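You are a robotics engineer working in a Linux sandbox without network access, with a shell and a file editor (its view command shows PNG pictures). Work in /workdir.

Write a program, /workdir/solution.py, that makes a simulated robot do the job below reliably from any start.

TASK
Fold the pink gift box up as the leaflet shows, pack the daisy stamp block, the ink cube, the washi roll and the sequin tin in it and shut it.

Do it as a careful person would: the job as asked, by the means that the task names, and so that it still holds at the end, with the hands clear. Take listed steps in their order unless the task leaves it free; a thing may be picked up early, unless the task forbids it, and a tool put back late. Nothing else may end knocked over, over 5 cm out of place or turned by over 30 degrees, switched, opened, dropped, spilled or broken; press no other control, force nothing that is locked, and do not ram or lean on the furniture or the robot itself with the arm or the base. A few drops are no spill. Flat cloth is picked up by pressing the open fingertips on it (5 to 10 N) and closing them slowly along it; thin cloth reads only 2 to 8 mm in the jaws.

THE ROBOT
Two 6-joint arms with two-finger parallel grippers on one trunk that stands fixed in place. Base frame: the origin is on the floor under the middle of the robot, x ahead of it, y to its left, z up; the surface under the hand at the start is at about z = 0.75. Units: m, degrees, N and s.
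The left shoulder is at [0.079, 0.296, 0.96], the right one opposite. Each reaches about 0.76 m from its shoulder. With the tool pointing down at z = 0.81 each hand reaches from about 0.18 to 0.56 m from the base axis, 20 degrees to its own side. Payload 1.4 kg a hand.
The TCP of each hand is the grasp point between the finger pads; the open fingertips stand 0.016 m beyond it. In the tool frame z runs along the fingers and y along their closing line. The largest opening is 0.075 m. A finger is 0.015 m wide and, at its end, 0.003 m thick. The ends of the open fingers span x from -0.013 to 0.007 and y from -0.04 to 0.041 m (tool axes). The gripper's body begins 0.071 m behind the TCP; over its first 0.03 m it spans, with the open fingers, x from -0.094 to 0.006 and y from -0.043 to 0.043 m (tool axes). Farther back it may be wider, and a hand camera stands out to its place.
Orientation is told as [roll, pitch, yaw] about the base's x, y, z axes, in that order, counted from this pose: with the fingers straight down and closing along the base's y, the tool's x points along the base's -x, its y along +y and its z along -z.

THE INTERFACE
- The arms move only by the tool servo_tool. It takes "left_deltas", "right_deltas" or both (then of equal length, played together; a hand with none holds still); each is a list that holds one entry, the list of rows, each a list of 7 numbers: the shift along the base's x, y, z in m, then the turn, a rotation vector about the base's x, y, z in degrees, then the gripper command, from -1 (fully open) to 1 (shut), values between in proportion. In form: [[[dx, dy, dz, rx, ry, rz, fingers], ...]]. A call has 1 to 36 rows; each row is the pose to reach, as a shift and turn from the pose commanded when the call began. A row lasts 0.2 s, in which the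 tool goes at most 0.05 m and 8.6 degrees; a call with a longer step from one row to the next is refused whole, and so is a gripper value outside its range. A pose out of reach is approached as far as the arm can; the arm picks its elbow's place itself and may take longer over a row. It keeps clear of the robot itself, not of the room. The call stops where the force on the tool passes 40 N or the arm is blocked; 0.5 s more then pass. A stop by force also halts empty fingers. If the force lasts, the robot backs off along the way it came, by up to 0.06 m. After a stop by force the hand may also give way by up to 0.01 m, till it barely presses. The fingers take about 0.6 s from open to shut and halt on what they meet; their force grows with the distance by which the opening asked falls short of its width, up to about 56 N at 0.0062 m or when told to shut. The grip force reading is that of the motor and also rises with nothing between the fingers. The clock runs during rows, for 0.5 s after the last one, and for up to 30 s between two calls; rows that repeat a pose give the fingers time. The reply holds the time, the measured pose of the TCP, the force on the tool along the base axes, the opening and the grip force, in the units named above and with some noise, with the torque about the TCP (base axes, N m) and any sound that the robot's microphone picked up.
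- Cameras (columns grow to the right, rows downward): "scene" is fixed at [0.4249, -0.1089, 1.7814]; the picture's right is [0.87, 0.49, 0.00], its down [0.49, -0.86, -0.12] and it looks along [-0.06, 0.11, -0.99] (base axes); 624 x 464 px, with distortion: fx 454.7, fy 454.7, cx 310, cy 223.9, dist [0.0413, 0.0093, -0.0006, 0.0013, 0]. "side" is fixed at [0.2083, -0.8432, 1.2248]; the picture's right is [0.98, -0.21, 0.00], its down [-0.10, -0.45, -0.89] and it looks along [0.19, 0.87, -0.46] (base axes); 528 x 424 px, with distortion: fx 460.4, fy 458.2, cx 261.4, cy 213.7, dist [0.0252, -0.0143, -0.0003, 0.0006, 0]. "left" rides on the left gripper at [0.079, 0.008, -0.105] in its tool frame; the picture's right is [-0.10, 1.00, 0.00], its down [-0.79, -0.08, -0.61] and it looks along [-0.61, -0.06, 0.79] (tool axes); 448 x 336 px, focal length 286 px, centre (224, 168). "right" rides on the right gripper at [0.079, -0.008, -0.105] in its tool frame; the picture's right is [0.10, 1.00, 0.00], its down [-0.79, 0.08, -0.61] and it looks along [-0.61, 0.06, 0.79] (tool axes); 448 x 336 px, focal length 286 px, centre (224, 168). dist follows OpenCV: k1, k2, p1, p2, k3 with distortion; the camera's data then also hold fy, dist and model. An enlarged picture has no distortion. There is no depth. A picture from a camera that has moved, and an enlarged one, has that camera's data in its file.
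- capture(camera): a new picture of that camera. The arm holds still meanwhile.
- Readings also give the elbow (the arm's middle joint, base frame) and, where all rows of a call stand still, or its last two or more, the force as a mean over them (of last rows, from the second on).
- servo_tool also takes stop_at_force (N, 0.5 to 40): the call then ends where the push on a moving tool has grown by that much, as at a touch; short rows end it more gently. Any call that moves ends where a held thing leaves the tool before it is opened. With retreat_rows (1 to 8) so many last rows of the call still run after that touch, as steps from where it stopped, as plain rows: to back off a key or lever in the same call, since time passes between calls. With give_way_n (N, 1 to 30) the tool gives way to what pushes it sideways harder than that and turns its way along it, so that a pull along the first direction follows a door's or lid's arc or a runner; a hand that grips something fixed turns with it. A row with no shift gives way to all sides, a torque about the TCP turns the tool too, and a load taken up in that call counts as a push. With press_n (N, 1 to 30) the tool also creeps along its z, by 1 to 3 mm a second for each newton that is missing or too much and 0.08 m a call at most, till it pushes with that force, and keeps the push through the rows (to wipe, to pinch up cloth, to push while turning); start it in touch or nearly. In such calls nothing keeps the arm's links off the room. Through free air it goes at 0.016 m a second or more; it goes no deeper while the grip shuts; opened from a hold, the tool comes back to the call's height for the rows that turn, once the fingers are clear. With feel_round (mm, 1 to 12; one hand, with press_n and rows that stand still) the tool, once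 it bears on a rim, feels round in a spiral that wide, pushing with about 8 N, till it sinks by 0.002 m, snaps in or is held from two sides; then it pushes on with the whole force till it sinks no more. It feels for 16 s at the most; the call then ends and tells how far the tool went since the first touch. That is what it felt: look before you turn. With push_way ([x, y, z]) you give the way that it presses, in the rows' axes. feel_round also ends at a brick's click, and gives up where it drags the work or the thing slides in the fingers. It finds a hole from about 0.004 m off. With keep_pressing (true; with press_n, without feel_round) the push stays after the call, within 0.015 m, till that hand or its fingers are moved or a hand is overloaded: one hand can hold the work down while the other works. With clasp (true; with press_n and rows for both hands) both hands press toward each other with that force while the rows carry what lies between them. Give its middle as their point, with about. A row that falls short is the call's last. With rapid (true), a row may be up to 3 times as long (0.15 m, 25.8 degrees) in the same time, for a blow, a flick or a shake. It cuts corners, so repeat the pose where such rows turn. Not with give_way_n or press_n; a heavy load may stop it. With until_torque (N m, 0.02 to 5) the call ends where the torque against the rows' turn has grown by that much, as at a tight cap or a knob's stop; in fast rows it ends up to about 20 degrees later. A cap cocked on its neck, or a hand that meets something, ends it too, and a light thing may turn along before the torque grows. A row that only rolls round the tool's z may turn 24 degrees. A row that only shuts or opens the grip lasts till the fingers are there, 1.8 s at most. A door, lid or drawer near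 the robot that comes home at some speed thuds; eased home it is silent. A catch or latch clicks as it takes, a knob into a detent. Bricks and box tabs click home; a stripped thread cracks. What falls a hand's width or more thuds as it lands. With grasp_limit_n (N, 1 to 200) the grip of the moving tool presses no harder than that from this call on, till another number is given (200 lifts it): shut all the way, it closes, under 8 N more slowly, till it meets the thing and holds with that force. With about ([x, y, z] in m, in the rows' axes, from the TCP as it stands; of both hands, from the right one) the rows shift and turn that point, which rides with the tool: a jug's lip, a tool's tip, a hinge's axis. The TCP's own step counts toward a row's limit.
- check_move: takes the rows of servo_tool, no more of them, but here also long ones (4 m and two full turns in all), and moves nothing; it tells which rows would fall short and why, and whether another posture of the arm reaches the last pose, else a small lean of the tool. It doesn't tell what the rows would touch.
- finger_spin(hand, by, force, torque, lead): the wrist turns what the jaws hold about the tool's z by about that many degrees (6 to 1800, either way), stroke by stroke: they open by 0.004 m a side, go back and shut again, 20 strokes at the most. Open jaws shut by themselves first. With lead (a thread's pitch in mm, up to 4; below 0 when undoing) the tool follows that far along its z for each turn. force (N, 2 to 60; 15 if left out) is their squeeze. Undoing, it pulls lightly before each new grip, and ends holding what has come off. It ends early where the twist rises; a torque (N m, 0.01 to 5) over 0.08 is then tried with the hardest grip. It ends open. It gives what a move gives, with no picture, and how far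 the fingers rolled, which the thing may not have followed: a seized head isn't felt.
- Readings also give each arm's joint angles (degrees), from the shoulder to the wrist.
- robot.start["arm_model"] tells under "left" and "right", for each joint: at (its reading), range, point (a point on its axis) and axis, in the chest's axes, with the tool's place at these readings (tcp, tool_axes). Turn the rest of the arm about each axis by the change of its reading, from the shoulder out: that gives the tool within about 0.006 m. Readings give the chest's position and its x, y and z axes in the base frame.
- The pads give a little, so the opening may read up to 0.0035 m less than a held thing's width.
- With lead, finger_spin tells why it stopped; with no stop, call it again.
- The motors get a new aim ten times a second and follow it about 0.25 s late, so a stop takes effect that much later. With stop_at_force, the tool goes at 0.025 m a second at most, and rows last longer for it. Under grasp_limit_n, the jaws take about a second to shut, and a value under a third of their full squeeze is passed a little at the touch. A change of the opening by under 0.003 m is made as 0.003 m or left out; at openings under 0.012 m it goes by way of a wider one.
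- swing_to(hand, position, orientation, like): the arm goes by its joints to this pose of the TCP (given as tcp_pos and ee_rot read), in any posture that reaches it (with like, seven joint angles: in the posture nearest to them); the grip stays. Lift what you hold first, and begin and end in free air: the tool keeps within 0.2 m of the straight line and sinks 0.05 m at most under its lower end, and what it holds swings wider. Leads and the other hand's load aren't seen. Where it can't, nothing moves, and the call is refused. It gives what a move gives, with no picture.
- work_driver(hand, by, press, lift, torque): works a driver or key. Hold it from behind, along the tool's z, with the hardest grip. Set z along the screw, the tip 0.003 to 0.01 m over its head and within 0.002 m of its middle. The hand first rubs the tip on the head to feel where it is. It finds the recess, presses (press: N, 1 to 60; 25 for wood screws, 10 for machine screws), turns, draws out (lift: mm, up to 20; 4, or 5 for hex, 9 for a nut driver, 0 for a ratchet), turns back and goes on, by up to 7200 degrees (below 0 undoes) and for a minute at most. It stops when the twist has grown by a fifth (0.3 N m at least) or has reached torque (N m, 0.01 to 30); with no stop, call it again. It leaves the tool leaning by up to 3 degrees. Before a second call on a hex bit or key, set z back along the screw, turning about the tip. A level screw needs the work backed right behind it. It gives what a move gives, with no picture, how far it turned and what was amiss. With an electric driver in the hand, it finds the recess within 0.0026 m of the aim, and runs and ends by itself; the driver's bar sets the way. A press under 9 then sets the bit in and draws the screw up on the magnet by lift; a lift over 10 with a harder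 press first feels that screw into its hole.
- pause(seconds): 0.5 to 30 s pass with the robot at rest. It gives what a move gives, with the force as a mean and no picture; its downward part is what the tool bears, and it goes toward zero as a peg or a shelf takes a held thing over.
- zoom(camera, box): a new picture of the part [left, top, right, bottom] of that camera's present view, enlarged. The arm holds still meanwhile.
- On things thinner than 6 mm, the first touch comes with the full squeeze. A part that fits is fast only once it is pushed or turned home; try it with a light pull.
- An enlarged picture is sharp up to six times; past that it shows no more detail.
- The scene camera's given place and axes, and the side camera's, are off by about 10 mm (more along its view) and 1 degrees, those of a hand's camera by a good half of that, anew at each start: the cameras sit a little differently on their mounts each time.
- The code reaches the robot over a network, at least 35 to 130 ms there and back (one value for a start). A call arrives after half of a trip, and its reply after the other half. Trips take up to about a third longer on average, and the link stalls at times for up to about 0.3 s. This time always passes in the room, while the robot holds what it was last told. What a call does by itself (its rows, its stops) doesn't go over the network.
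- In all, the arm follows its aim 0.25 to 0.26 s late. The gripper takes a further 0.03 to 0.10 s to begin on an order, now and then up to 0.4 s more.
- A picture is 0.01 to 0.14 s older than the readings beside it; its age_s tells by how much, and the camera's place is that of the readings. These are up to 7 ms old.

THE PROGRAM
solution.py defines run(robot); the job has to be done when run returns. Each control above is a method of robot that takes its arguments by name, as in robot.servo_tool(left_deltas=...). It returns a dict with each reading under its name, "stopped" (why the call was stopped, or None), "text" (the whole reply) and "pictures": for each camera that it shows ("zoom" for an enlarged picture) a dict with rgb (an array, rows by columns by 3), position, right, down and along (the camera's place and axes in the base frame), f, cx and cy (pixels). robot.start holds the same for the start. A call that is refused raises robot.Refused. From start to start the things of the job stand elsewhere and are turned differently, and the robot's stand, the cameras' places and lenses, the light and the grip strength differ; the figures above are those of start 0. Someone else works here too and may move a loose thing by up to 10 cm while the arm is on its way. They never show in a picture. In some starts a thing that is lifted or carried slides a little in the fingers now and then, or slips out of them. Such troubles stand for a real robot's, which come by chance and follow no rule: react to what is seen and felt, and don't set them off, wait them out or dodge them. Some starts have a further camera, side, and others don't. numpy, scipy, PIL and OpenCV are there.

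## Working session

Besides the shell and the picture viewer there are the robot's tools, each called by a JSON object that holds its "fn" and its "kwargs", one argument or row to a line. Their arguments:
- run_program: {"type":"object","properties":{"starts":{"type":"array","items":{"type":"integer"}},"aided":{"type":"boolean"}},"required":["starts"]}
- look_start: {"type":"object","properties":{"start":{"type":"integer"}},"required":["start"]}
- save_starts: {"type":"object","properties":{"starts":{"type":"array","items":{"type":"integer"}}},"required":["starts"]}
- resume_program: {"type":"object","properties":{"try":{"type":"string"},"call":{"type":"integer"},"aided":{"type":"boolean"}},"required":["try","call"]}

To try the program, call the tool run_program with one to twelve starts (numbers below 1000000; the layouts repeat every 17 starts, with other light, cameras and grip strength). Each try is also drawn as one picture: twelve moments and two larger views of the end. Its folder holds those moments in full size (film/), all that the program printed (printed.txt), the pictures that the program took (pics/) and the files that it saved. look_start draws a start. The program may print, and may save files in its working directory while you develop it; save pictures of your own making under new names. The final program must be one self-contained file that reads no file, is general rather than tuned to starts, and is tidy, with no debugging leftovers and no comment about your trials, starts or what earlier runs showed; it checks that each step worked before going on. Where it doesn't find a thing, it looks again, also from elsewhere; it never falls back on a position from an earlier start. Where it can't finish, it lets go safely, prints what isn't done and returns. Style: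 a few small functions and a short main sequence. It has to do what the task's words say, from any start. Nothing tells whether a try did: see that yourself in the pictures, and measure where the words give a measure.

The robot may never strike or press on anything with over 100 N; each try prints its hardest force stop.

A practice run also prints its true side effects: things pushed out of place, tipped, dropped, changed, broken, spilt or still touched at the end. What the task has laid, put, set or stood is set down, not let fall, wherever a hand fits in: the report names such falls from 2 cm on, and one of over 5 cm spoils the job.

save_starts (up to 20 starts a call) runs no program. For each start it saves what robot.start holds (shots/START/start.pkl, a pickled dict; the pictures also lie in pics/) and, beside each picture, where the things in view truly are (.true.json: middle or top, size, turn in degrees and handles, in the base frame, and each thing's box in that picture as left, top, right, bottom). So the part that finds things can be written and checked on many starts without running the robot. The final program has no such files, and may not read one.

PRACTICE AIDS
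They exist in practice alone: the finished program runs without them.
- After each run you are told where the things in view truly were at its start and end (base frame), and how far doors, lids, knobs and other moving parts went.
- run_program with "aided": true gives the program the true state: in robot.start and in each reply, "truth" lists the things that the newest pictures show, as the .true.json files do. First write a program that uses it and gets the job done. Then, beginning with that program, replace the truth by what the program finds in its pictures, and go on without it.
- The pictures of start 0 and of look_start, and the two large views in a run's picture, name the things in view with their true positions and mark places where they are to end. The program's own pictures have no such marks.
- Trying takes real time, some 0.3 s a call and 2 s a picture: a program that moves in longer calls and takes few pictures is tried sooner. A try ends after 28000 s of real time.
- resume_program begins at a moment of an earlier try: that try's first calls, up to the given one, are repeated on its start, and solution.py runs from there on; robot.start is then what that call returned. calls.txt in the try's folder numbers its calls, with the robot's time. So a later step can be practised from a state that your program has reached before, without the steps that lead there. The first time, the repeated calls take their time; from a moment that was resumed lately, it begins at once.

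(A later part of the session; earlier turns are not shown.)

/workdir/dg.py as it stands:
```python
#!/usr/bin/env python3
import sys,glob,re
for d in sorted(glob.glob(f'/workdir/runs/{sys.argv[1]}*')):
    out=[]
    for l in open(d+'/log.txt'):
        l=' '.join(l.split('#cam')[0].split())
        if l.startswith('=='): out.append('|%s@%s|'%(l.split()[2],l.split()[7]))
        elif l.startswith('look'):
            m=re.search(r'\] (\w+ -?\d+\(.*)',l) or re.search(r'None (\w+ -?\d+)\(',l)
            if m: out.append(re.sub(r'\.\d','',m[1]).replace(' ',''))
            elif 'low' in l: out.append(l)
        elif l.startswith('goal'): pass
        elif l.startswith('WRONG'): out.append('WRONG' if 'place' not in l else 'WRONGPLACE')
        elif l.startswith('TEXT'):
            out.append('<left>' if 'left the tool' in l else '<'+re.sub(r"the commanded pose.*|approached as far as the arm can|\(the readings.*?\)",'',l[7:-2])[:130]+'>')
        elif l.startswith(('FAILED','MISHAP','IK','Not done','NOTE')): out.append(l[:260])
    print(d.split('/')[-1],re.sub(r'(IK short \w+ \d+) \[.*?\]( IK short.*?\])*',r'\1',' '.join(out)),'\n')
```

{"fn": "run_program", "kwargs": {
  "starts": [4,3,8,11,13,9,15,14],
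  "aided": true
}}

```text
start 4: the program ran to its end; ended at 1480 s after 687 calls; force stops 0; side effects: none; picture: runs/091_start4/film.png
truly, at the start (base frame, m): pink gift box middle [0.431, -0.19, 0.751], turned 141.0 degrees; daisy stamp block middle [0.361, 0.151, 0.768], turned 20.0 degrees; pink gift box inside top [0.43, -0.191, 0.753], turned 141.0 degrees; ink cube middle [0.438, 0.173, 0.768], turned 10.0 degrees; washi roll middle [0.386, 0.065, 0.768], turned -164.0 degrees; sequin tin middle [0.463, 0.087, 0.767], turned 26.0 degrees; order board middle [0.412, 0.119, 0.754], turned 16.0 degrees; pink gift box right side middle [0.338, -0.113, 0.751], turned to 0.0 degrees (shut 90.0, open 0.0); pink gift box right back ear middle [0.268, -0.198, 0.751], turned to 0.0 degrees (shut 90.0, open 0.0); pink gift box right front ear middle [0.41, -0.026, 0.751], turned to -0.0 degrees (shut 90.0, open 0.0); pink gift box back wall middle [0.361, -0.275, 0.751], turned to -0.0 degrees (shut 90.0, open 0.0); pink gift box right lid wing middle [0.206, -0.289, 0.751], turned to 0.0 degrees (shut 90.0, open 0.0); pink gift box front wall middle [0.502, -0.104, 0.751], turned to -0.0 degrees (shut 90.0, open 0.0); pink gift box lid middle [0.294, -0.357, 0.751], turned to -0.0 degrees (shut 90.0, open 0.0); pink gift box wall top middle [0.519, -0.083, 0.751], turned to -0.0 degrees (shut 90.0, open 0.0); pink gift box inner wall middle [0.536, -0.062, 0.751], turned to -0.0 degrees (shut 90.0, open 0.0)
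truly, at the end (base frame, m): pink gift box middle [0.384, -0.151, 0.751], turned -179.0 degrees; daisy stamp block middle [0.346, -0.173, 0.763], turned 2.0 degrees; pink gift box inside top [0.384, -0.153, 0.753], turned -179.0 degrees; ink cube middle [0.422, -0.171, 0.763], turned -74.0 degrees; washi roll middle [0.346, -0.119, 0.763], turned 159.0 degrees; sequin tin middle [0.423, -0.121, 0.762], turned -28.0 degrees; pink gift box right back ear middle [0.316, -0.237, 0.776], turned to 89.4 degrees (shut 90.0, open 0.0); pink gift box back wall middle [0.386, -0.239, 0.776], turned to 87.5 degrees (shut 90.0, open 0.0); pink gift box left back ear middle [0.456, -0.233, 0.776], turned to 89.4 degrees (shut 90.0, open 0.0); pink gift box right lid wing middle [0.293, -0.158, 0.778], turned to 91.3 degrees (shut 90.0, open 0.0); pink gift box right side middle [0.287, -0.154, 0.776], turned to 89.6 degrees (shut 90.0, open 0.0)
truly, parts that move: pink gift box right side turns from 90 (shut) to 0 (open) degrees: 0 at the start, 0 to 145.6 on the way, 89.6 at the end; pink gift box right back ear turns from 90 (shut) to 0 (open) degrees: 0 at the start, -26.7 to 149 on the way, 89.4 at the end; pink gift box right front ear turns from 90 (shut) to 0 (open) degrees: -0 at the start, -26.7 to 142.9 on the way, 89.6 at the end; pink gift box back wall turns from 90 (shut) to 0 (open) degrees: -0 at the start, -0.1 to 90.5 on the way, 87.5 at the end; pink gift box right lid wing turns from 90 (shut) to 0 (open) degrees: 0 at the start, 0 to 153.1 on the way, 91.3 at the end; pink gift box front wall turns from 90 (shut) to 0 (open) degrees: -0 at the start, -0.1 to 90.8 on the way, 89.5 at the end; pink gift box lid turns from 90 (shut) to 0 (open) degrees: -0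 at the start, -0.5 to 94.8 on the way, 94.4 at the end; pink gift box wall top turns from 90 (shut) to 0 (open) degrees: -0 at the start, -0 to 98.3 on the way, 82.3 at the end

start 3: the program ran to its end; ended at 777 s after 332 calls; force stops 1, the hardest at 54 N; side effects: kit box back is still touched; picture: runs/091_start3/film.png
truly, at the start (base frame, m): pink gift box middle [0.552, -0.21, 0.751], turned 159.0 degrees; daisy stamp block middle [0.492, 0.154, 0.768], turned -45.0 degrees; pink gift box inside top [0.551, -0.212, 0.753], turned 159.0 degrees; ink cube middle [0.544, 0.093, 0.768], turned -55.0 degrees; washi roll middle [0.424, 0.095, 0.768], turned 131.0 degrees; sequin tin middle [0.476, 0.034, 0.767], turned -39.0 degrees; order board middle [0.484, 0.094, 0.754], turned -49.0 degrees; pink gift box right back ear middle [0.4, -0.27, 0.751], turned to 0.0 degrees (shut 90.0, open 0.0); pink gift box right side middle [0.439, -0.167, 0.751], turned to 0.0 degrees (shut 90.0, open 0.0); pink gift box right front ear middle [0.479, -0.062, 0.751], turned to -0.0 degrees (shut 90.0, open 0.0); pink gift box right lid wing middle [0.37, -0.375, 0.751], turned to 0.0 degrees (shut 90.0, open 0.0); pink gift box back wall middle [0.512, -0.313, 0.751], turned to -0.0 degrees (shut 90.0, open 0.0); pink gift box lid middle [0.475, -0.412, 0.751], turned to 0.0 degrees (shut 90.0, open 0.0); pink gift box front wall middle [0.591, -0.106, 0.751], turned to -0.0 degrees (shut 90.0, open 0.0); pink gift box wall top middle [0.601, -0.081, 0.751], turned to -0.0 degrees (shut 90.0, open 0.0); pink gift box inner wall middle [0.611, -0.056, 0.751], turned to 0.0 degrees (shut 90.0, open 0.0)
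truly, at the end (base frame, m): pink gift box middle [0.41, -0.239, 0.752], turned 169.0 degrees; daisy stamp block middle [0.492, 0.154, 0.768], turned -45.0 degrees; pink gift box inside top [0.41, -0.24, 0.753], turned 169.0 degrees; ink cube middle [0.544, 0.093, 0.768], turned -55.0 degrees; washi roll middle [0.424, 0.095, 0.768], turned 131.0 degrees; sequin tin middle [0.476, 0.034, 0.767], turned -39.0 degrees; pink gift box back wall middle [0.388, -0.347, 0.751], turned to -0.0 degrees (shut 90.0, open 0.0); pink gift box left back ear middle [0.471, -0.338, 0.783], turned to 85.4 degrees (shut 90.0, open 0.0); pink gift box right back ear middle [0.324, -0.307, 0.777], turned to 88.3 degrees (shut 90.0, open 0.0); pink gift box lid middle [0.367, -0.451, 0.752], turned to 0.2 degrees (shut 90.0, open 0.0); pink gift box inner wall middle [0.443, -0.077, 0.752], turned to 0.1 degrees (shut 90.0, open 0.0); pink gift box wall top middle [0.437, -0.103, 0.752], turned to 0.0 degrees (shut 90.0, open 0.0); pink gift box front wall middle [0.432, -0.13, 0.752], turned to -0.1 degrees (shut 90.0, open 0.0); pink gift box left front ear middle [0.507, -0.161, 0.783], turned to 66.6 degrees (shut 90.0, open 0.0); pink gift box left lid wing middle [0.475, -0.476, 0.752], turned to 0.1 degrees (shut 90.0, open 0.0); pink gift box left side middle [0.513, -0.259, 0.774], turned to 70.2 degrees (shut 90.0, open 0.0)
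truly, parts that move: pink gift box right back ear turns from 90 (shut) to 0 (open) degrees: 0 at the start, -20.9 to 148.5 on the way, 88.3 at the end; pink gift box right side turns from 90 (shut) to 0 (open) degrees: 0 at the start, 0 to 143.5 on the way, 85.9 at the end; pink gift box right front ear turns from 90 (shut) to 0 (open) degrees: -0 at the start, -20.9 to 145.1 on the way, 86.2 at the end; pink gift box right lid wing turns from 90 (shut) to 0 (open) degrees: 0 at the start, 0 to 0 on the way, 0 at the end; pink gift box back wall turns from 90 (shut) to 0 (open) degrees: -0 at the start, -0.1 to 0.3 on the way, -0 at the end; pink gift box lid turns from 90 (shut) to 0 (open) degrees: 0 at the start, -0.2 to 0.2 on the way, 0.2 at the end; pink gift box front wall turns from 90 (shut) to 0 (open) degrees: -0 at the start, -0.1 to 0.1 on the way, -0.1 at the end; pink gift box wall top turns from 90 (shut) to 0 (open) degrees: -0 at the start, -0 to 0.4 on the way, 0 at the end

start 8: the program ran to its end; ended at 575 s after 295 calls; force stops 0; side effects: none; picture: runs/091_start8/film.png
truly, at the start (base frame, m): pink gift box middle [0.367, -0.228, 0.751], turned 179.0 degrees; daisy stamp block middle [0.442, 0.105, 0.768], turned -127.0 degrees; pink gift box inside top [0.367, -0.23, 0.753], turned 179.0 degrees; ink cube middle [0.39, 0.044, 0.768], turned -137.0 degrees; washi roll middle [0.374, 0.164, 0.768], turned 49.0 degrees; sequin tin middle [0.322, 0.103, 0.767], turned -121.0 degrees; pink gift box right front ear middle [0.249, -0.113, 0.751], turned to -0.0 degrees (shut 90.0, open 0.0); pink gift box front wall middle [0.37, -0.117, 0.751], turned to -0.0 degrees (shut 90.0, open 0.0); pink gift box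 wall top middle [0.37, -0.09, 0.751], turned to -0.0 degrees (shut 90.0, open 0.0); pink gift box right side middle [0.247, -0.225, 0.751], turned to 0.0 degrees (shut 90.0, open 0.0); pink gift box inner wall middle [0.371, -0.063, 0.751], turned to 0.0 degrees (shut 90.0, open 0.0); pink gift box left front ear middle [0.49, -0.118, 0.751], turned to -0.0 degrees (shut 90.0, open 0.0); pink gift box right back ear middle [0.245, -0.336, 0.751], turned to 0.0 degrees (shut 90.0, open 0.0); pink gift box back wall middle [0.365, -0.339, 0.751], turned to -0.0 degrees (shut 90.0, open 0.0); pink gift box left side middle [0.488, -0.231, 0.751], turned to 0.0 degrees (shut 90.0, open 0.0); order board middle [0.382, 0.104, 0.754], turned -131.0 degrees
truly, at the end (base frame, m): pink gift box middle [0.387, -0.25, 0.752], turned 168.0 degrees; daisy stamp block middle [0.442, 0.105, 0.768], turned -127.0 degrees; pink gift box inside top [0.387, -0.251, 0.753], turned 168.0 degrees; ink cube middle [0.39, 0.044, 0.768], turned -137.0 degrees; washi roll middle [0.374, 0.164, 0.768], turned 49.0 degrees; sequin tin middle [0.322, 0.103, 0.767], turned -121.0 degrees; pink gift box lid flap middle [0.32, -0.56, 0.752], turned to 0.0 degrees (shut 90.0, open 0.0); pink gift box right lid wing middle [0.233, -0.441, 0.752], turned to 0.0 degrees (shut 90.0, open 0.0); pink gift box lid middle [0.341, -0.461, 0.751], turned to 0.0 degrees (shut 90.0, open 0.0); pink gift box right back ear middle [0.265, -0.336, 0.775], turned to -5.5 degrees (shut 90.0, open 0.0); pink gift box left lid wing middle [0.449, -0.487, 0.752], turned to 0.0 degrees (shut 90.0, open 0.0); pink gift box back wall middle [0.364, -0.358, 0.752], turned to -0.0 degrees (shut 90.0, open 0.0); pink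 gift box left back ear middle [0.462, -0.379, 0.775], turned to -3.6 degrees (shut 90.0, open 0.0); pink gift box right side middle [0.291, -0.229, 0.776], turned to 85.0 degrees (shut 90.0, open 0.0); pink gift box left side middle [0.484, -0.271, 0.776], turned to 84.1 degrees (shut 90.0, open 0.0)
truly, parts that move: pink gift box right front ear turns from 90 (shut) to 0 (open) degrees: -0 at the start, -18.4 to -0 on the way, -5.6 at the end; pink gift box front wall turns from 90 (shut) to 0 (open) degrees: -0 at the start, -0.1 to 0.1 on the way, -0 at the end; pink gift box wall top turns from 90 (shut) to 0 (open) degrees: -0 at the start, -0 to 0.4 on the way, 0.4 at the end; pink gift box right side turns from 90 (shut) to 0 (open) degrees: 0 at the start, 0 to 142.6 on the way, 85 at the end; pink gift box inner wall turns from 90 (shut) to 0 (open) degrees: 0 at the start, 0 to 0 on the way, -0 at the end; pink gift box left front ear turns from 90 (shut) to 0 (open) degrees: -0 at the start, -16.6 to -0 on the way, -3.7 at the end; pink gift box right back ear turns from 90 (shut) to 0 (open) degrees: 0 at the start, -18.4 to 0 on the way, -5.5 at the end; pink gift box back wall turns from 90 (shut) to 0 (open) degrees: -0 at the start, -0 to 0.1 on the way, -0 at the end

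start 11: the program ran to its end; ended at 1150 s after 588 calls; force stops 0; side effects: none; picture: runs/091_start11/film.png
truly, at the start (base frame, m): pink gift box middle [0.488, -0.3, 0.751], turned 168.0 degrees; daisy stamp block middle [0.515, 0.005, 0.768], turned 150.0 degrees; pink gift box inside top [0.488, -0.302, 0.753], turned 168.0 degrees; ink cube middle [0.449, 0.05, 0.768], turned 140.0 degrees; washi roll middle [0.565, 0.08, 0.768], turned -34.0 degrees; sequin tin middle [0.499, 0.125, 0.767], turned 156.0 degrees; pink gift box right side middle [0.37, -0.276, 0.751], turned to 0.0 degrees (shut 90.0, open 0.0); pink gift box right front ear middle [0.392, -0.165, 0.751], turned to -0.0 degrees (shut 90.0, open 0.0); pink gift box right back ear middle [0.348, -0.384, 0.751], turned to 0.0 degrees (shut 90.0, open 0.0); pink gift box front wall middle [0.51, -0.191, 0.751], turned to -0.0 degrees (shut 90.0, open 0.0); pink gift box back wall middle [0.466, -0.408, 0.751], turned to -0.0 degrees (shut 90.0, open 0.0); pink gift box wall top middle [0.516, -0.165, 0.751], turned to -0.0 degrees (shut 90.0, open 0.0); pink gift box inner wall middle [0.521, -0.138, 0.751], turned to 0.0 degrees (shut 90.0, open 0.0); pink gift box right lid wing middle [0.335, -0.493, 0.751], turned to 0.0 degrees (shut 90.0, open 0.0); pink gift box lid middle [0.444, -0.512, 0.751], turned to 0.0 degrees (shut 90.0, open 0.0); pink gift box left side middle [0.606, -0.324, 0.751], turned to 0.0 degrees (shut 90.0, open 0.0)
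truly, at the end (base frame, m): pink gift box middle [0.391, -0.205, 0.752], turned 168.0 degrees; daisy stamp block middle [0.515, 0.005, 0.768], turned 150.0 degrees; pink gift box inside top [0.391, -0.207, 0.753], turned 168.0 degrees; ink cube middle [0.448, 0.05, 0.768], turned 140.0 degrees; washi roll middle [0.565, 0.08, 0.768], turned -34.0 degrees; sequin tin middle [0.498, 0.125, 0.767], turned 156.0 degrees; pink gift box lid flap middle [0.324, -0.515, 0.752], turned to 0.0 degrees (shut 90.0, open 0.0); pink gift box right lid wing middle [0.236, -0.396, 0.751], turned to -0.0 degrees (shut 90.0, open 0.0); pink gift box lid middle [0.345, -0.416, 0.751], turned to -0.0 degrees (shut 90.0, open 0.0); pink gift box left lid wing middle [0.452, -0.443, 0.752], turned to 0.1 degrees (shut 90.0, open 0.0); pink gift box right back ear middle [0.304, -0.273, 0.777], turned to 86.8 degrees (shut 90.0, open 0.0); pink gift box back wall middle [0.368, -0.313, 0.752], turned to 0.0 degrees (shut 90.0, open 0.0); pink gift box left back ear middle [0.443, -0.304, 0.778], turned to 85.7 degrees (shut 90.0, open 0.0); pink gift box right side middle [0.295, -0.184, 0.776], turned to 86.2 degrees (shut 90.0, open 0.0); pink gift box left side middle [0.488, -0.226, 0.776], turned to 84.6 degrees (shut 90.0, open 0.0)
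truly, parts that move: pink gift box right side turns from 90 (shut) to 0 (open) degrees: 0 at the start, 0 to 144.7 on the way, 86.2 at the end; pink gift box right front ear turns from 90 (shut) to 0 (open) degrees: -0 at the start, -24.1 to 143.4 on the way, 74.2 at the end; pink gift box right back ear turns from 90 (shut) to 0 (open) degrees: 0 at the start, -24.1 to 146.9 on the way, 86.8 at the end; pink gift box front wall turns from 90 (shut) to 0 (open) degrees: -0 at the start, -0.1 to 10.6 on the way, 0 at the end; pink gift box back wall turns from 90 (shut) to 0 (open) degrees: -0 at the start, -0.3 to 0.1 on the way, 0 at the end; pink gift box wall top turns from 90 (shut) to 0 (open) degrees: -0 at the start, -0.1 to 26.7 on the way, 9.8 at the end; pink gift box inner wall turns from 90 (shut) to 0 (open) degrees: 0 at the start, 0 to 79.3 on the way, 44.7 at the end; pink gift box right lid wing turns from 90 (shut) to 0 (open) degrees: 0 at the start, 0 to 0 on the way, -0 at the end

start 13: the program ran to its end; ended at 1520 s after 704 calls; force stops 0; side effects: none; picture: runs/091_start13/film.png
truly, at the start (base frame, m): pink gift box middle [0.449, -0.085, 0.751], turned 168.0 degrees; daisy stamp block middle [0.365, 0.349, 0.768], turned -26.0 degrees; pink gift box inside top [0.448, -0.087, 0.753], turned 168.0 degrees; ink cube middle [0.434, 0.308, 0.768], turned -36.0 degrees; washi roll middle [0.32, 0.272, 0.768], turned 150.0 degrees; sequin tin middle [0.389, 0.231, 0.767], turned -20.0 degrees; pink gift box right side middle [0.331, -0.06, 0.751], turned to 0.0 degrees (shut 90.0, open 0.0); pink gift box right front ear middle [0.355, 0.05, 0.751], turned to -0.0 degrees (shut 90.0, open 0.0); pink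 gift box right back ear middle [0.308, -0.167, 0.751], turned to 0.0 degrees (shut 90.0, open 0.0); order board middle [0.377, 0.29, 0.754], turned -30.0 degrees; pink gift box front wall middle [0.472, 0.023, 0.751], turned to -0.0 degrees (shut 90.0, open 0.0); pink gift box wall top middle [0.478, 0.05, 0.751], turned to -0.0 degrees (shut 90.0, open 0.0); pink gift box back wall middle [0.425, -0.193, 0.751], turned to -0.0 degrees (shut 90.0, open 0.0); pink gift box inner wall middle [0.484, 0.076, 0.751], turned to -0.0 degrees (shut 90.0, open 0.0); pink gift box right lid wing middle [0.294, -0.276, 0.751], turned to 0.0 degrees (shut 90.0, open 0.0); pink gift box lid middle [0.403, -0.296, 0.751], turned to 0.0 degrees (shut 90.0, open 0.0)
truly, at the end (base frame, m): pink gift box middle [0.375, -0.152, 0.751], turned -179.0 degrees; daisy stamp block middle [0.334, -0.18, 0.763], turned -91.0 degrees; pink gift box inside top [0.375, -0.154, 0.753], turned -179.0 degrees; ink cube middle [0.415, -0.17, 0.763], turned -58.0 degrees; washi roll middle [0.34, -0.13, 0.763], turned 30.0 degrees; sequin tin middle [0.414, -0.113, 0.762], turned -77.0 degrees; order board middle [0.378, 0.29, 0.754], turned -30.0 degrees; pink gift box right back ear middle [0.307, -0.237, 0.776], turned to 89.5 degrees (shut 90.0, open 0.0); pink gift box back wall middle [0.377, -0.239, 0.776], turned to 87.5 degrees (shut 90.0, open 0.0); pink gift box left back ear middle [0.446, -0.234, 0.776], turned to 89.4 degrees (shut 90.0, open 0.0); pink gift box right lid wing middle [0.284, -0.159, 0.777], turned to 92.8 degrees (shut 90.0, open 0.0); pink gift box right side middle [0.278, -0.154, 0.776], turned to 89.6 degrees (shut 90.0, open 0.0); pink gift box lid middle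 [0.375, -0.159, 0.796], turned to 94.8 degrees (shut 90.0, open 0.0)
truly, parts that move: pink gift box right side turns from 90 (shut) to 0 (open) degrees: 0 at the start, 0 to 146.6 on the way, 89.6 at the end; pink gift box right front ear turns from 90 (shut) to 0 (open) degrees: -0 at the start, -27.9 to 145.6 on the way, 89.6 at the end; pink gift box right back ear turns from 90 (shut) to 0 (open) degrees: 0 at the start, -27.9 to 149 on the way, 89.5 at the end; pink gift box front wall turns from 90 (shut) to 0 (open) degrees: -0 at the start, -0.1 to 90.6 on the way, 89.4 at the end; pink gift box wall top turns from 90 (shut) to 0 (open) degrees: -0 at the start, -0 to 98.5 on the way, 82.7 at the end; pink gift box back wall turns from 90 (shut) to 0 (open) degrees: -0 at the start, -0.2 to 90.5 on the way, 87.5 at the end; pink gift box inner wall turns from 90 (shut) to 0 (open) degrees: -0 at the start, -0 to 109 on the way, 96.4 at the end; pink gift box right lid wing turns from 90 (shut) to 0 (open) degrees: 0 at the start, 0 to 155.8 on the way, 92.8 at the end

start 9: the program ran to its end; ended at 1264 s after 582 calls; force stops 1, the hardest at 48 N; side effects: kit box roll is still touched; picture: runs/091_start9/film.png
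truly, at the start (base frame, m): pink gift box middle [0.398, -0.153, 0.751], turned -177.0 degrees; daisy stamp block middle [0.499, 0.195, 0.768], turned -88.0 degrees; pink gift box inside top [0.398, -0.155, 0.753], turned -177.0 degrees; ink cube middle [0.497, 0.115, 0.768], turned -98.0 degrees; washi roll middle [0.409, 0.198, 0.768], turned 88.0 degrees; sequin tin middle [0.407, 0.118, 0.767], turned -82.0 degrees; order board middle [0.453, 0.156, 0.754], turned -92.0 degrees; pink gift box right front ear middle [0.272, -0.047, 0.751], turned to -0.0 degrees (shut 90.0, open 0.0); pink gift box right side middle [0.278, -0.16, 0.751], turned to 0.0 degrees (shut 90.0, open 0.0); pink gift box front wall middle [0.392, -0.043, 0.751], turned to -0.0 degrees (shut 90.0, open 0.0); pink gift box wall top middle [0.391, -0.015, 0.751], turned to -0.0 degrees (shut 90.0, open 0.0); pink gift box inner wall middle [0.389, 0.012, 0.751], turned to 0.0 degrees (shut 90.0, open 0.0); pink gift box right back ear middle [0.284, -0.27, 0.751], turned to 0.0 degrees (shut 90.0, open 0.0); pink gift box back wall middle [0.404, -0.264, 0.751], turned to -0.0 degrees (shut 90.0, open 0.0); pink gift box left front ear middle [0.513, -0.035, 0.751], turned to -0.0 degrees (shut 90.0, open 0.0); pink gift box left side middle [0.519, -0.147, 0.751], turned to 0.0 degrees (shut 90.0, open 0.0)
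truly, at the end (base frame, m): pink gift box middle [0.382, -0.163, 0.751], turned 179.0 degrees; daisy stamp block middle [0.34, -0.185, 0.763], turned 178.0 degrees; pink gift box inside top [0.382, -0.165, 0.753], turned 179.0 degrees; ink cube middle [0.418, -0.185, 0.763], turned -167.0 degrees; washi roll middle [0.342, -0.127, 0.763], turned 20.0 degrees; sequin tin middle [0.423, -0.128, 0.762], turned -139.0 degrees; pink gift box wall top middle [0.384, -0.08, 0.8], turned to 80.4 degrees (shut 90.0, open 0.0); pink gift box front wall middle [0.384, -0.076, 0.776], turned to 89.6 degrees (shut 90.0, open 0.0); pink gift box inner wall middle [0.384, -0.083, 0.777], turned to 98.6 degrees (shut 90.0, open 0.0); pink gift box right front ear middle [0.316, -0.078, 0.776], turned to 89.8 degrees (shut 90.0, open 0.0); pink gift box left front ear middle [0.451, -0.081, 0.776], turned to 89.6 degrees (shut 90.0, open 0.0); pink gift box right side middle [0.285, -0.161, 0.776], turned to 88.7 degrees (shut 90.0, open 0.0); pink gift box left side middle [0.479, -0.165, 0.776], turned to 89.8 degrees (shut 90.0, open 0.0); pink gift box lid flap middle [0.376, -0.426, 0.884], turned to 62.9 degrees (shut 90.0, open 0.0); pink gift box right back ear middle [0.31, -0.246, 0.776], turned to 87.9 degrees (shut 90.0, open 0.0); pink gift box left back ear middle [0.45, -0.249, 0.776], turned to 86.5 degrees (shut 90.0, open 0.0)
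truly, parts that move: pink gift box right front ear turns from 90 (shut) to 0 (open) degrees: -0 at the start, -25.7 to 142.5 on the way, 89.8 at the end; pink gift box right side turns from 90 (shut) to 0 (open) degrees: 0 at the start, 0 to 145.3 on the way, 88.7 at the end; pink gift box front wall turns from 90 (shut) to 0 (open) degrees: -0 at the start, -0.1 to 90.8 on the way, 89.6 at the end; pink gift box wall top turns from 90 (shut) to 0 (open) degrees: -0 at the start, -0 to 98.2 on the way, 80.4 at the end; pink gift box inner wall turns from 90 (shut) to 0 (open) degrees: 0 at the start, 0 to 110.5 on the way, 98.6 at the end; pink gift box right back ear turns from 90 (shut) to 0 (open) degrees: 0 at the start, -25.6 to 147.9 on the way, 87.9 at the end; pink gift box back wall turns from 90 (shut) to 0 (open) degrees: -0 at the start, -0.1 to 77.6 on the way, 33 at the end; pink gift box left front ear turns from 90 (shut) to 0 (open) degrees: -0 at the start, -20.9 to 144.9 on the way, 89.6 at the end

start 15: the program ran to its end; ended at 1462 s after 648 calls; force stops 0; side effects: kit board is still touched; picture: runs/091_start15/film.png
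truly, at the start (base frame, m): pink gift box middle [0.419, -0.158, 0.751], turned 166.0 degrees; daisy stamp block middle [0.421, 0.173, 0.768], turned -105.0 degrees; pink gift box inside top [0.419, -0.16, 0.753], turned 166.0 degrees; ink cube middle [0.396, 0.097, 0.768], turned -115.0 degrees; washi roll middle [0.336, 0.201, 0.768], turned 71.0 degrees; sequin tin middle [0.311, 0.125, 0.767], turned -99.0 degrees; order board middle [0.366, 0.149, 0.754], turned -109.0 degrees; pink gift box right side middle [0.302, -0.129, 0.751], turned to 0.0 degrees (shut 90.0, open 0.0); pink gift box right front ear middle [0.33, -0.019, 0.751], turned to -0.0 degrees (shut 90.0, open 0.0); pink gift box right back ear middle [0.276, -0.235, 0.751], turned to 0.0 degrees (shut 90.0, open 0.0); pink gift box front wall middle [0.446, -0.05, 0.751], turned to -0.0 degrees (shut 90.0, open 0.0); pink gift box wall top middle [0.453, -0.024, 0.751], turned to -0.0 degrees (shut 90.0, open 0.0); pink gift box inner wall middle [0.46, 0.002, 0.751], turned to 0.0 degrees (shut 90.0, open 0.0); pink gift box back wall middle [0.392, -0.265, 0.751], turned to -0.0 degrees (shut 90.0, open 0.0); pink gift box right lid wing middle [0.259, -0.344, 0.751], turned to 0.0 degrees (shut 90.0, open 0.0); pink gift box left side middle [0.536, -0.187, 0.751], turned to 0.0 degrees (shut 90.0, open 0.0)
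truly, at the end (base frame, m): pink gift box middle [0.377, -0.156, 0.751], turned 179.0 degrees; daisy stamp block middle [0.337, -0.178, 0.763], turned 179.0 degrees; pink gift box inside top [0.377, -0.158, 0.753], turned 179.0 degrees; ink cube middle [0.41, -0.174, 0.763], turned -151.0 degrees; washi roll middle [0.339, 0.195, 0.768], turned 70.0 degrees; sequin tin middle [0.311, 0.12, 0.767], turned -100.0 degrees; order board middle [0.367, 0.141, 0.754], turned -111.0 degrees; pink gift box lid flap middle [0.373, -0.417, 0.885], turned to 66.9 degrees (shut 90.0, open 0.0); pink gift box right lid wing middle [0.284, -0.343, 0.839], turned to 94.8 degrees (shut 90.0, open 0.0); pink gift box front wall middle [0.379, -0.07, 0.776], turned to 89.5 degrees (shut 90.0, open 0.0); pink gift box right front ear middle [0.311, -0.072, 0.776], turned to 89.6 degrees (shut 90.0, open 0.0); pink gift box wall top middle [0.378, -0.073, 0.8], turned to 79.7 degrees (shut 90.0, open 0.0); pink gift box inner wall middle [0.378, -0.077, 0.777], turned to 99.3 degrees (shut 90.0, open 0.0); pink gift box lid middle [0.374, -0.352, 0.822], turned to -0.4 degrees (shut 90.0, open 0.0); pink gift box left front ear middle [0.446, -0.074, 0.776], turned to 89.6 degrees (shut 90.0, open 0.0); pink gift box left lid wing middle [0.465, -0.346, 0.839], turned to 93.3 degrees (shut 90.0, open 0.0)
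truly, parts that move: pink gift box right side turns from 90 (shut) to 0 (open) degrees: 0 at the start, 0 to 145.3 on the way, 88.8 at the end; pink gift box right front ear turns from 90 (shut) to 0 (open) degrees: -0 at the start, -25.7 to 145 on the way, 89.6 at the end; pink gift box right back ear turns from 90 (shut) to 0 (open) degrees: 0 at the start, -25.7 to 148.3 on the way, 88.2 at the end; pink gift box front wall turns from 90 (shut) to 0 (open) degrees: -0 at the start, -0.1 to 90.8 on the way, 89.5 at the end; pink gift box wall top turns from 90 (shut) to 0 (open) degrees: -0 at the start, -0 to 98.4 on the way, 79.7 at the end; pink gift box inner wall turns from 90 (shut) to 0 (open) degrees: 0 at the start, 0 to 109.1 on the way, 99.3 at the end; pink gift box back wall turns from 90 (shut) to 0 (open) degrees: -0 at the start, -0.1 to 33.3 on the way, 33.2 at the end; pink gift box right lid wing turns from 90 (shut) to 0 (open) degrees: 0 at the start, 0 to 158.2 on the way, 94.8 at the end

start 14: the program ran to its end; ended at 1160 s after 549 calls; force stops 1, the hardest at 42 N; side effects: none; picture: runs/091_start14/film.png
truly, at the start (base frame, m): pink gift box middle [0.51, -0.159, 0.751], turned 166.0 degrees; daisy stamp block middle [0.635, 0.144, 0.768], turned -128.0 degrees; pink gift box inside top [0.509, -0.16, 0.753], turned 166.0 degrees; ink cube middle [0.581, 0.085, 0.768], turned -138.0 degrees; washi roll middle [0.568, 0.205, 0.768], turned 48.0 degrees; sequin tin middle [0.514, 0.145, 0.767], turned -122.0 degrees; pink gift box right side middle [0.393, -0.129, 0.751], turned to 0.0 degrees (shut 90.0, open 0.0); pink gift box right back ear middle [0.366, -0.236, 0.751], turned to 0.0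 degrees (shut 90.0, open 0.0); pink gift box right front ear middle [0.421, -0.02, 0.751], turned to -0.0 degrees (shut 90.0, open 0.0); pink gift box right lid wing middle [0.349, -0.344, 0.751], turned to 0.0 degrees (shut 90.0, open 0.0); pink gift box back wall middle [0.483, -0.266, 0.751], turned to -0.0 degrees (shut 90.0, open 0.0); pink gift box front wall middle [0.537, -0.051, 0.751], turned to -0.0 degrees (shut 90.0, open 0.0); pink gift box wall top middle [0.544, -0.025, 0.751], turned to -0.0 degrees (shut 90.0, open 0.0); pink gift box inner wall middle [0.55, 0.001, 0.751], turned to 0.0 degrees (shut 90.0, open 0.0); pink gift box lid middle [0.457, -0.368, 0.751], turned to 0.0 degrees (shut 90.0, open 0.0); pink gift box left side middle [0.627, -0.188, 0.751], turned to 0.0 degrees (shut 90.0, open 0.0)
truly, at the end (base frame, m): pink gift box middle [0.397, -0.077, 0.751], turned 166.0 degrees; daisy stamp block middle [0.635, 0.144, 0.768], turned -128.0 degrees; pink gift box inside top [0.397, -0.079, 0.753], turned 166.0 degrees; ink cube middle [0.581, 0.085, 0.768], turned -138.0 degrees; washi roll middle [0.568, 0.205, 0.768], turned 48.0 degrees; sequin tin middle [0.514, 0.145, 0.767], turned -122.0 degrees; pink gift box lid flap middle [0.321, -0.38, 0.799], turned to 1.0 degrees (shut 90.0, open 0.0); pink gift box lid middle [0.345, -0.284, 0.778], turned to 1.1 degrees (shut 90.0, open 0.0); pink gift box right lid wing middle [0.237, -0.26, 0.778], turned to -0.0 degrees (shut 90.0, open 0.0); pink gift box left lid wing middle [0.452, -0.314, 0.778], turned to 0.1 degrees (shut 90.0, open 0.0); pink gift box back wall middle [0.37, -0.184, 0.756], turned to 10.9 degrees (shut 90.0, open 0.0); pink gift box right back ear middle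 [0.309, -0.141, 0.777], turned to 88.7 degrees (shut 90.0, open 0.0)
truly, parts that move: pink gift box right side turns from 90 (shut) to 0 (open) degrees: 0 at the start, 0 to 143.5 on the way, 87.7 at the end; pink gift box right back ear turns from 90 (shut) to 0 (open) degrees: 0 at the start, -20.9 to 150.9 on the way, 88.7 at the end; pink gift box right front ear turns from 90 (shut) to 0 (open) degrees: -0 at the start, -20.9 to 141.6 on the way, 85.6 at the end; pink gift box right lid wing turns from 90 (shut) to 0 (open) degrees: 0 at the start, 0 to 0 on the way, -0 at the end; pink gift box back wall turns from 90 (shut) to 0 (open) degrees: -0 at the start, -0.1 to 39.8 on the way, 10.9 at the end; pink gift box front wall turns from 90 (shut) to 0 (open) degrees: -0 at the start, -0.1 to 91.7 on the way, 52.2 at the end; pink gift box wall top turns from 90 (shut) to 0 (open) degrees: -0 at the start, -0 to 92.7 on the way, 67.6 at the end; pink gift box inner wall turns from 90 (shut) to 0 (open) degrees: 0 at the start, 0 to 123.7 on the way, 70.7 at the end
```

```bash
cd /workdir && ./dg.py 091
```

```text
091_start11 |0@94| fs23(22) fs27(26) fs29(28) fs31(31) fs34(33) fs46(44) fs73(72) fs88(87) ns25(25)base0(?) ns40(40)base0(?) ns72(73)base0(?) ns86(86)base0(?) |1@494| <right hand out of reach, : row 16 (row 16: the arm would meet the robot's body; short by 0.005 m and 7.0 degrees)> MISHAP the near back ear would not stay in | the right arm was held up ['peer', 'travel', 'go', 'play'] nbe60(87)ns84(85) WRONG fbe87(86)fs86(85) nfe84(85)ns86(?) ffe87(87)fs85(84) |2@757| <left> <left> top20(8) WRONG top28(8) WRONG top36(9) WRONG top37(9) WRONG top43(10) WRONG top51(10) WRONG MISHAP the front wall did not lock | the inner wall's edge would not lift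 ['until'] front1(?)top34(?)inner19(?) MISHAP the front wall did not lock | the double wall is not between the fingers ['click_tabs'] front22(?)top23(?)inner6(?) MISHAP the front wall did not lock | the double wall is not between the fingers ['click_tabs'] front21(?)top23(?)inner7(?) MISHAP the front wall did not lock | the double wall is not between the fingers ['click_tabs'] front15(?)top27(?)inner11(?) FAILED fold_front Stuck('the front wall did not lock') 

091_start13 |0@96| <left> <left> IK short right 3 fs42(23) WRONG IK short right 2 fs27(28) fs36(34) fs70(69) fs85(84) ns25(24)base-0(?) ns39(38)base-0(?) ns74(73)base-0(?) ns87(87)base-0(?) |1@441| nbe89(88)ns92(?) fbe87(86)fs84(?) nfe88(86)ns88(?) ffe89(88)fs85(84) |2@664| <left> top17(16) <heard: click, click> front89(?)top82(?)inner97(?) |3@799| fw20(20) fw38(38) fw75(74) fw96(95) nw32(32)lid-0(0) nw64(64)lid-0(0) nw92(93)lid-0(0) flap30(30) flap63(61) flap71(69) |4@1191| back34(33) |5@1269| |6@1394| back33(32) IK short right 2 lid91(94)back89(87)flap86(?) WRONG |7@1520| 

091_start14 |0@98| fs21(22) fs29(29) fs34(34) fs55(55) fs74(73) fs85(84) ns23(24)base-0(?) ns37(37)base-0(?) ns72(72)base-0(?) ns85(85)base-0(?) |1@462| nbe90(89)ns86(?) fbe87(87)fs84(?) nfe91(84)ns86(?) WRONG ffe87(87)fs83(82) |2@705| <left> top15(15) <left> <left> <left> look#24 low -84.5 MISHAP the front wall did not lock | the box is not seen as it should be ['inspect', 'look'] front38(?)top51(?)inner54(?) <stopped in row 2 (left hand): the force on the tool passed its limit at 42 N ; > MISHAP the front wall did not lock | the left arm was held up ['click_tabs', 'go', 'play'] front47(?)top56(?)inner59(?) <left> look#27 low -147.0 MISHAP the front wall did not lock | the box is not seen as it should be ['inspect', 'look'] front39(?)top48(?)inner50(?)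 MISHAP the front wall did not lock | the double wall is not between the fingers ['click_tabs'] front51(?)top54(?)inner54(?) FAILED fold_front Stuck('the front wall did not lock') 

091_start15 |0@102| fs25(24) <left> <left> fs32(32) fs50(49) fs75(73) fs86(85) ns24(24)base0(?) ns39(39)base0(?) ns74(74)base0(?) ns87(86)base-0(?) |1@447| nbe89(88)ns86(?) fbe88(87)fs85(84) nfe83(86)ns82(?) WRONG ffe86(85)fs86(85) |2@660| <left> <left> top20(19) <left> <heard: click, click> front89(?)top82(?)inner97(?) |3@809| fw34(30) fw41(39) fw77(75) fw95(93) <right hand out of reach, : row 14 (row 14: the arm would meet the robot's body; short by 0.006 m and 0.0 degrees)> MISHAP the near wing would not stand up | the right arm was held up ['stroke', 'step_off', 'go', 'play'] nw32(31)lid0(0) <right hand out of reach, : row 14 (row 14: the arm would meet the robot's body; short by 0.008 m and 0.0 degrees)> MISHAP the near wing would not stand up | the right arm was held up ['stroke', 'step_off', 'go', 'play'] nw63(63)lid-0(0) <right hand out of reach, : row 10 (row 10: the arm would meet the robot's body; short by 0.005 m and 0.0 degrees)> MISHAP the near wing would not stand up | the right arm was held up ['lay_over', 'step_off', 'go', 'play'] nw94(94)lid-0(0) flap31(31) flap61(60) flap68(66) |4@1188| back33(33) |5@1290| FAILED pack_things Stuck('the washi roll is not in the box') 

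091_start3 |0@98| IK short right 8 fs24(24) IK short right 8 fs30(29) fs48(47) fs75(74) fs87(86) ns25(25)base0(?) ns40(39)base-0(?) <stopped in row 2 (right hand): the force on the tool passed its limit at 54 N ; > MISHAP the near side would not stand up | the right arm was held up ['stroke', 'step_off', 'go', 'play'] ns72(72)base-0(?) IK short right 2 ns85(85)base-0(?) |1@458| <right hand out of reach, : row 17 (row 17: the arm would meet the robot's body; short by 0.003 m and 5.0 degrees)> MISHAP the near back ear would not stay in | the right arm was held up ['peer', 'travel', 'go', 'play'] nbe70(88)ns90(84) WRONG WRONG fbe86(85)fs86(?) nfe90(86)ns91(85) WRONG WRONG ffe67(66)fs71(70) ffe67(66)fs71(70) ffe67(66)fs71(70) FAILED fold_ears Stuck('the far front ear would not stay in') 

091_start4 |0@96| fs17(19) <left> <left> fs31(31) fs45(45) fs73(73) fs85(85) ns21(21)base0(?) <left> <left> ns43(43)base0(?) ns73(73)base0(?) ns87(86)base0(?) |1@432| nbe90(88)ns87(?) fbe86(86)fs84(84) nfe86(84)ns88(?) ffe88(87)fs85(84) |2@665| <left> top16(17) <heard: click, click> front89(?)top82(?)inner97(?) |3@797| fw1(0) fw8(7) fw36(34) fw74(74) fw95(95) nw29(30)lid0(0) nw55(55)lid0(0) nw91(91)lid-0(0) flap26(29) flap50(52) flap72(72) |4@1189| back33(33) |5@1266| |6@1352| back31(32) IK short right 2 lid94(?)back87(87)flap80(?) |7@1480| 

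091_start8 |0@102| fs10(10) fs28(29) fs31(32) fs51(51) fs73(73) fs85(84) ns21(20)base0(?) ns31(31)base0(?) ns56(55)base0(?) ns76(75)base0(?) ns85(85)base0(?) |1@485| MISHAP the near back ear would not stay in | the right hand cannot reach ['sweep_ear', 'first_reachable'] nbe-6(-5)ns87(85) MISHAP the near back ear would not stay in | the right hand cannot reach ['sweep_ear', 'first_reachable'] nbe-6(-5)ns87(85) MISHAP the near back ear would not stay in | the right hand cannot reach ['sweep_ear', 'first_reachable'] nbe-6(-5)ns87(85) FAILED fold_ears Stuck('the near back ear would not stay in') 

091_start9 |0@99| <left> <left> fs25(25) fs37(38) fs73(73) fs87(85) <left> <left> ns23(24)base-0(?) ns39(39)base-0(?) ns75(74)base-0(?) ns86(86)base-0(?) |1@420| nbe100(88)ns87(?) WRONG fbe86(86)fs84(83) nfe85(84)ns88(?) ffe87(86)fs86(85) |2@630| <left> top18(17) <heard: click, click> front88(?)top82(?)inner97(?) |3@764| <left> <stopped in row 1 (right hand): the force on the tool passed its limit at 48 N ; > MISHAP the far wing would not stand up | the right arm was held up ['stroke', 'step_off', 'go', 'play'] fw30(31) fw63(63) fw94(94) nw31(31)lid-1(0) nw64(63)lid-1(0) nw92(92)lid-1(0) flap33(33) flap64(62) |4@1056| back34(33) |5@1137| |6@1223| back33(33) <left hand out of reach, : row 5 (row 5: the arm would meet the robot's body; short by 0.013 m and 2.0 degrees)> MISHAP the lid does not stay shut | the left arm was held up ['go', 'play'] <left hand out of reach, : row 1 (row 1: the arm would meet the robot's body; short by 0.013 m and 1.0 degrees)> FAILED shut_lid Stuck('the left arm was held up') 
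```

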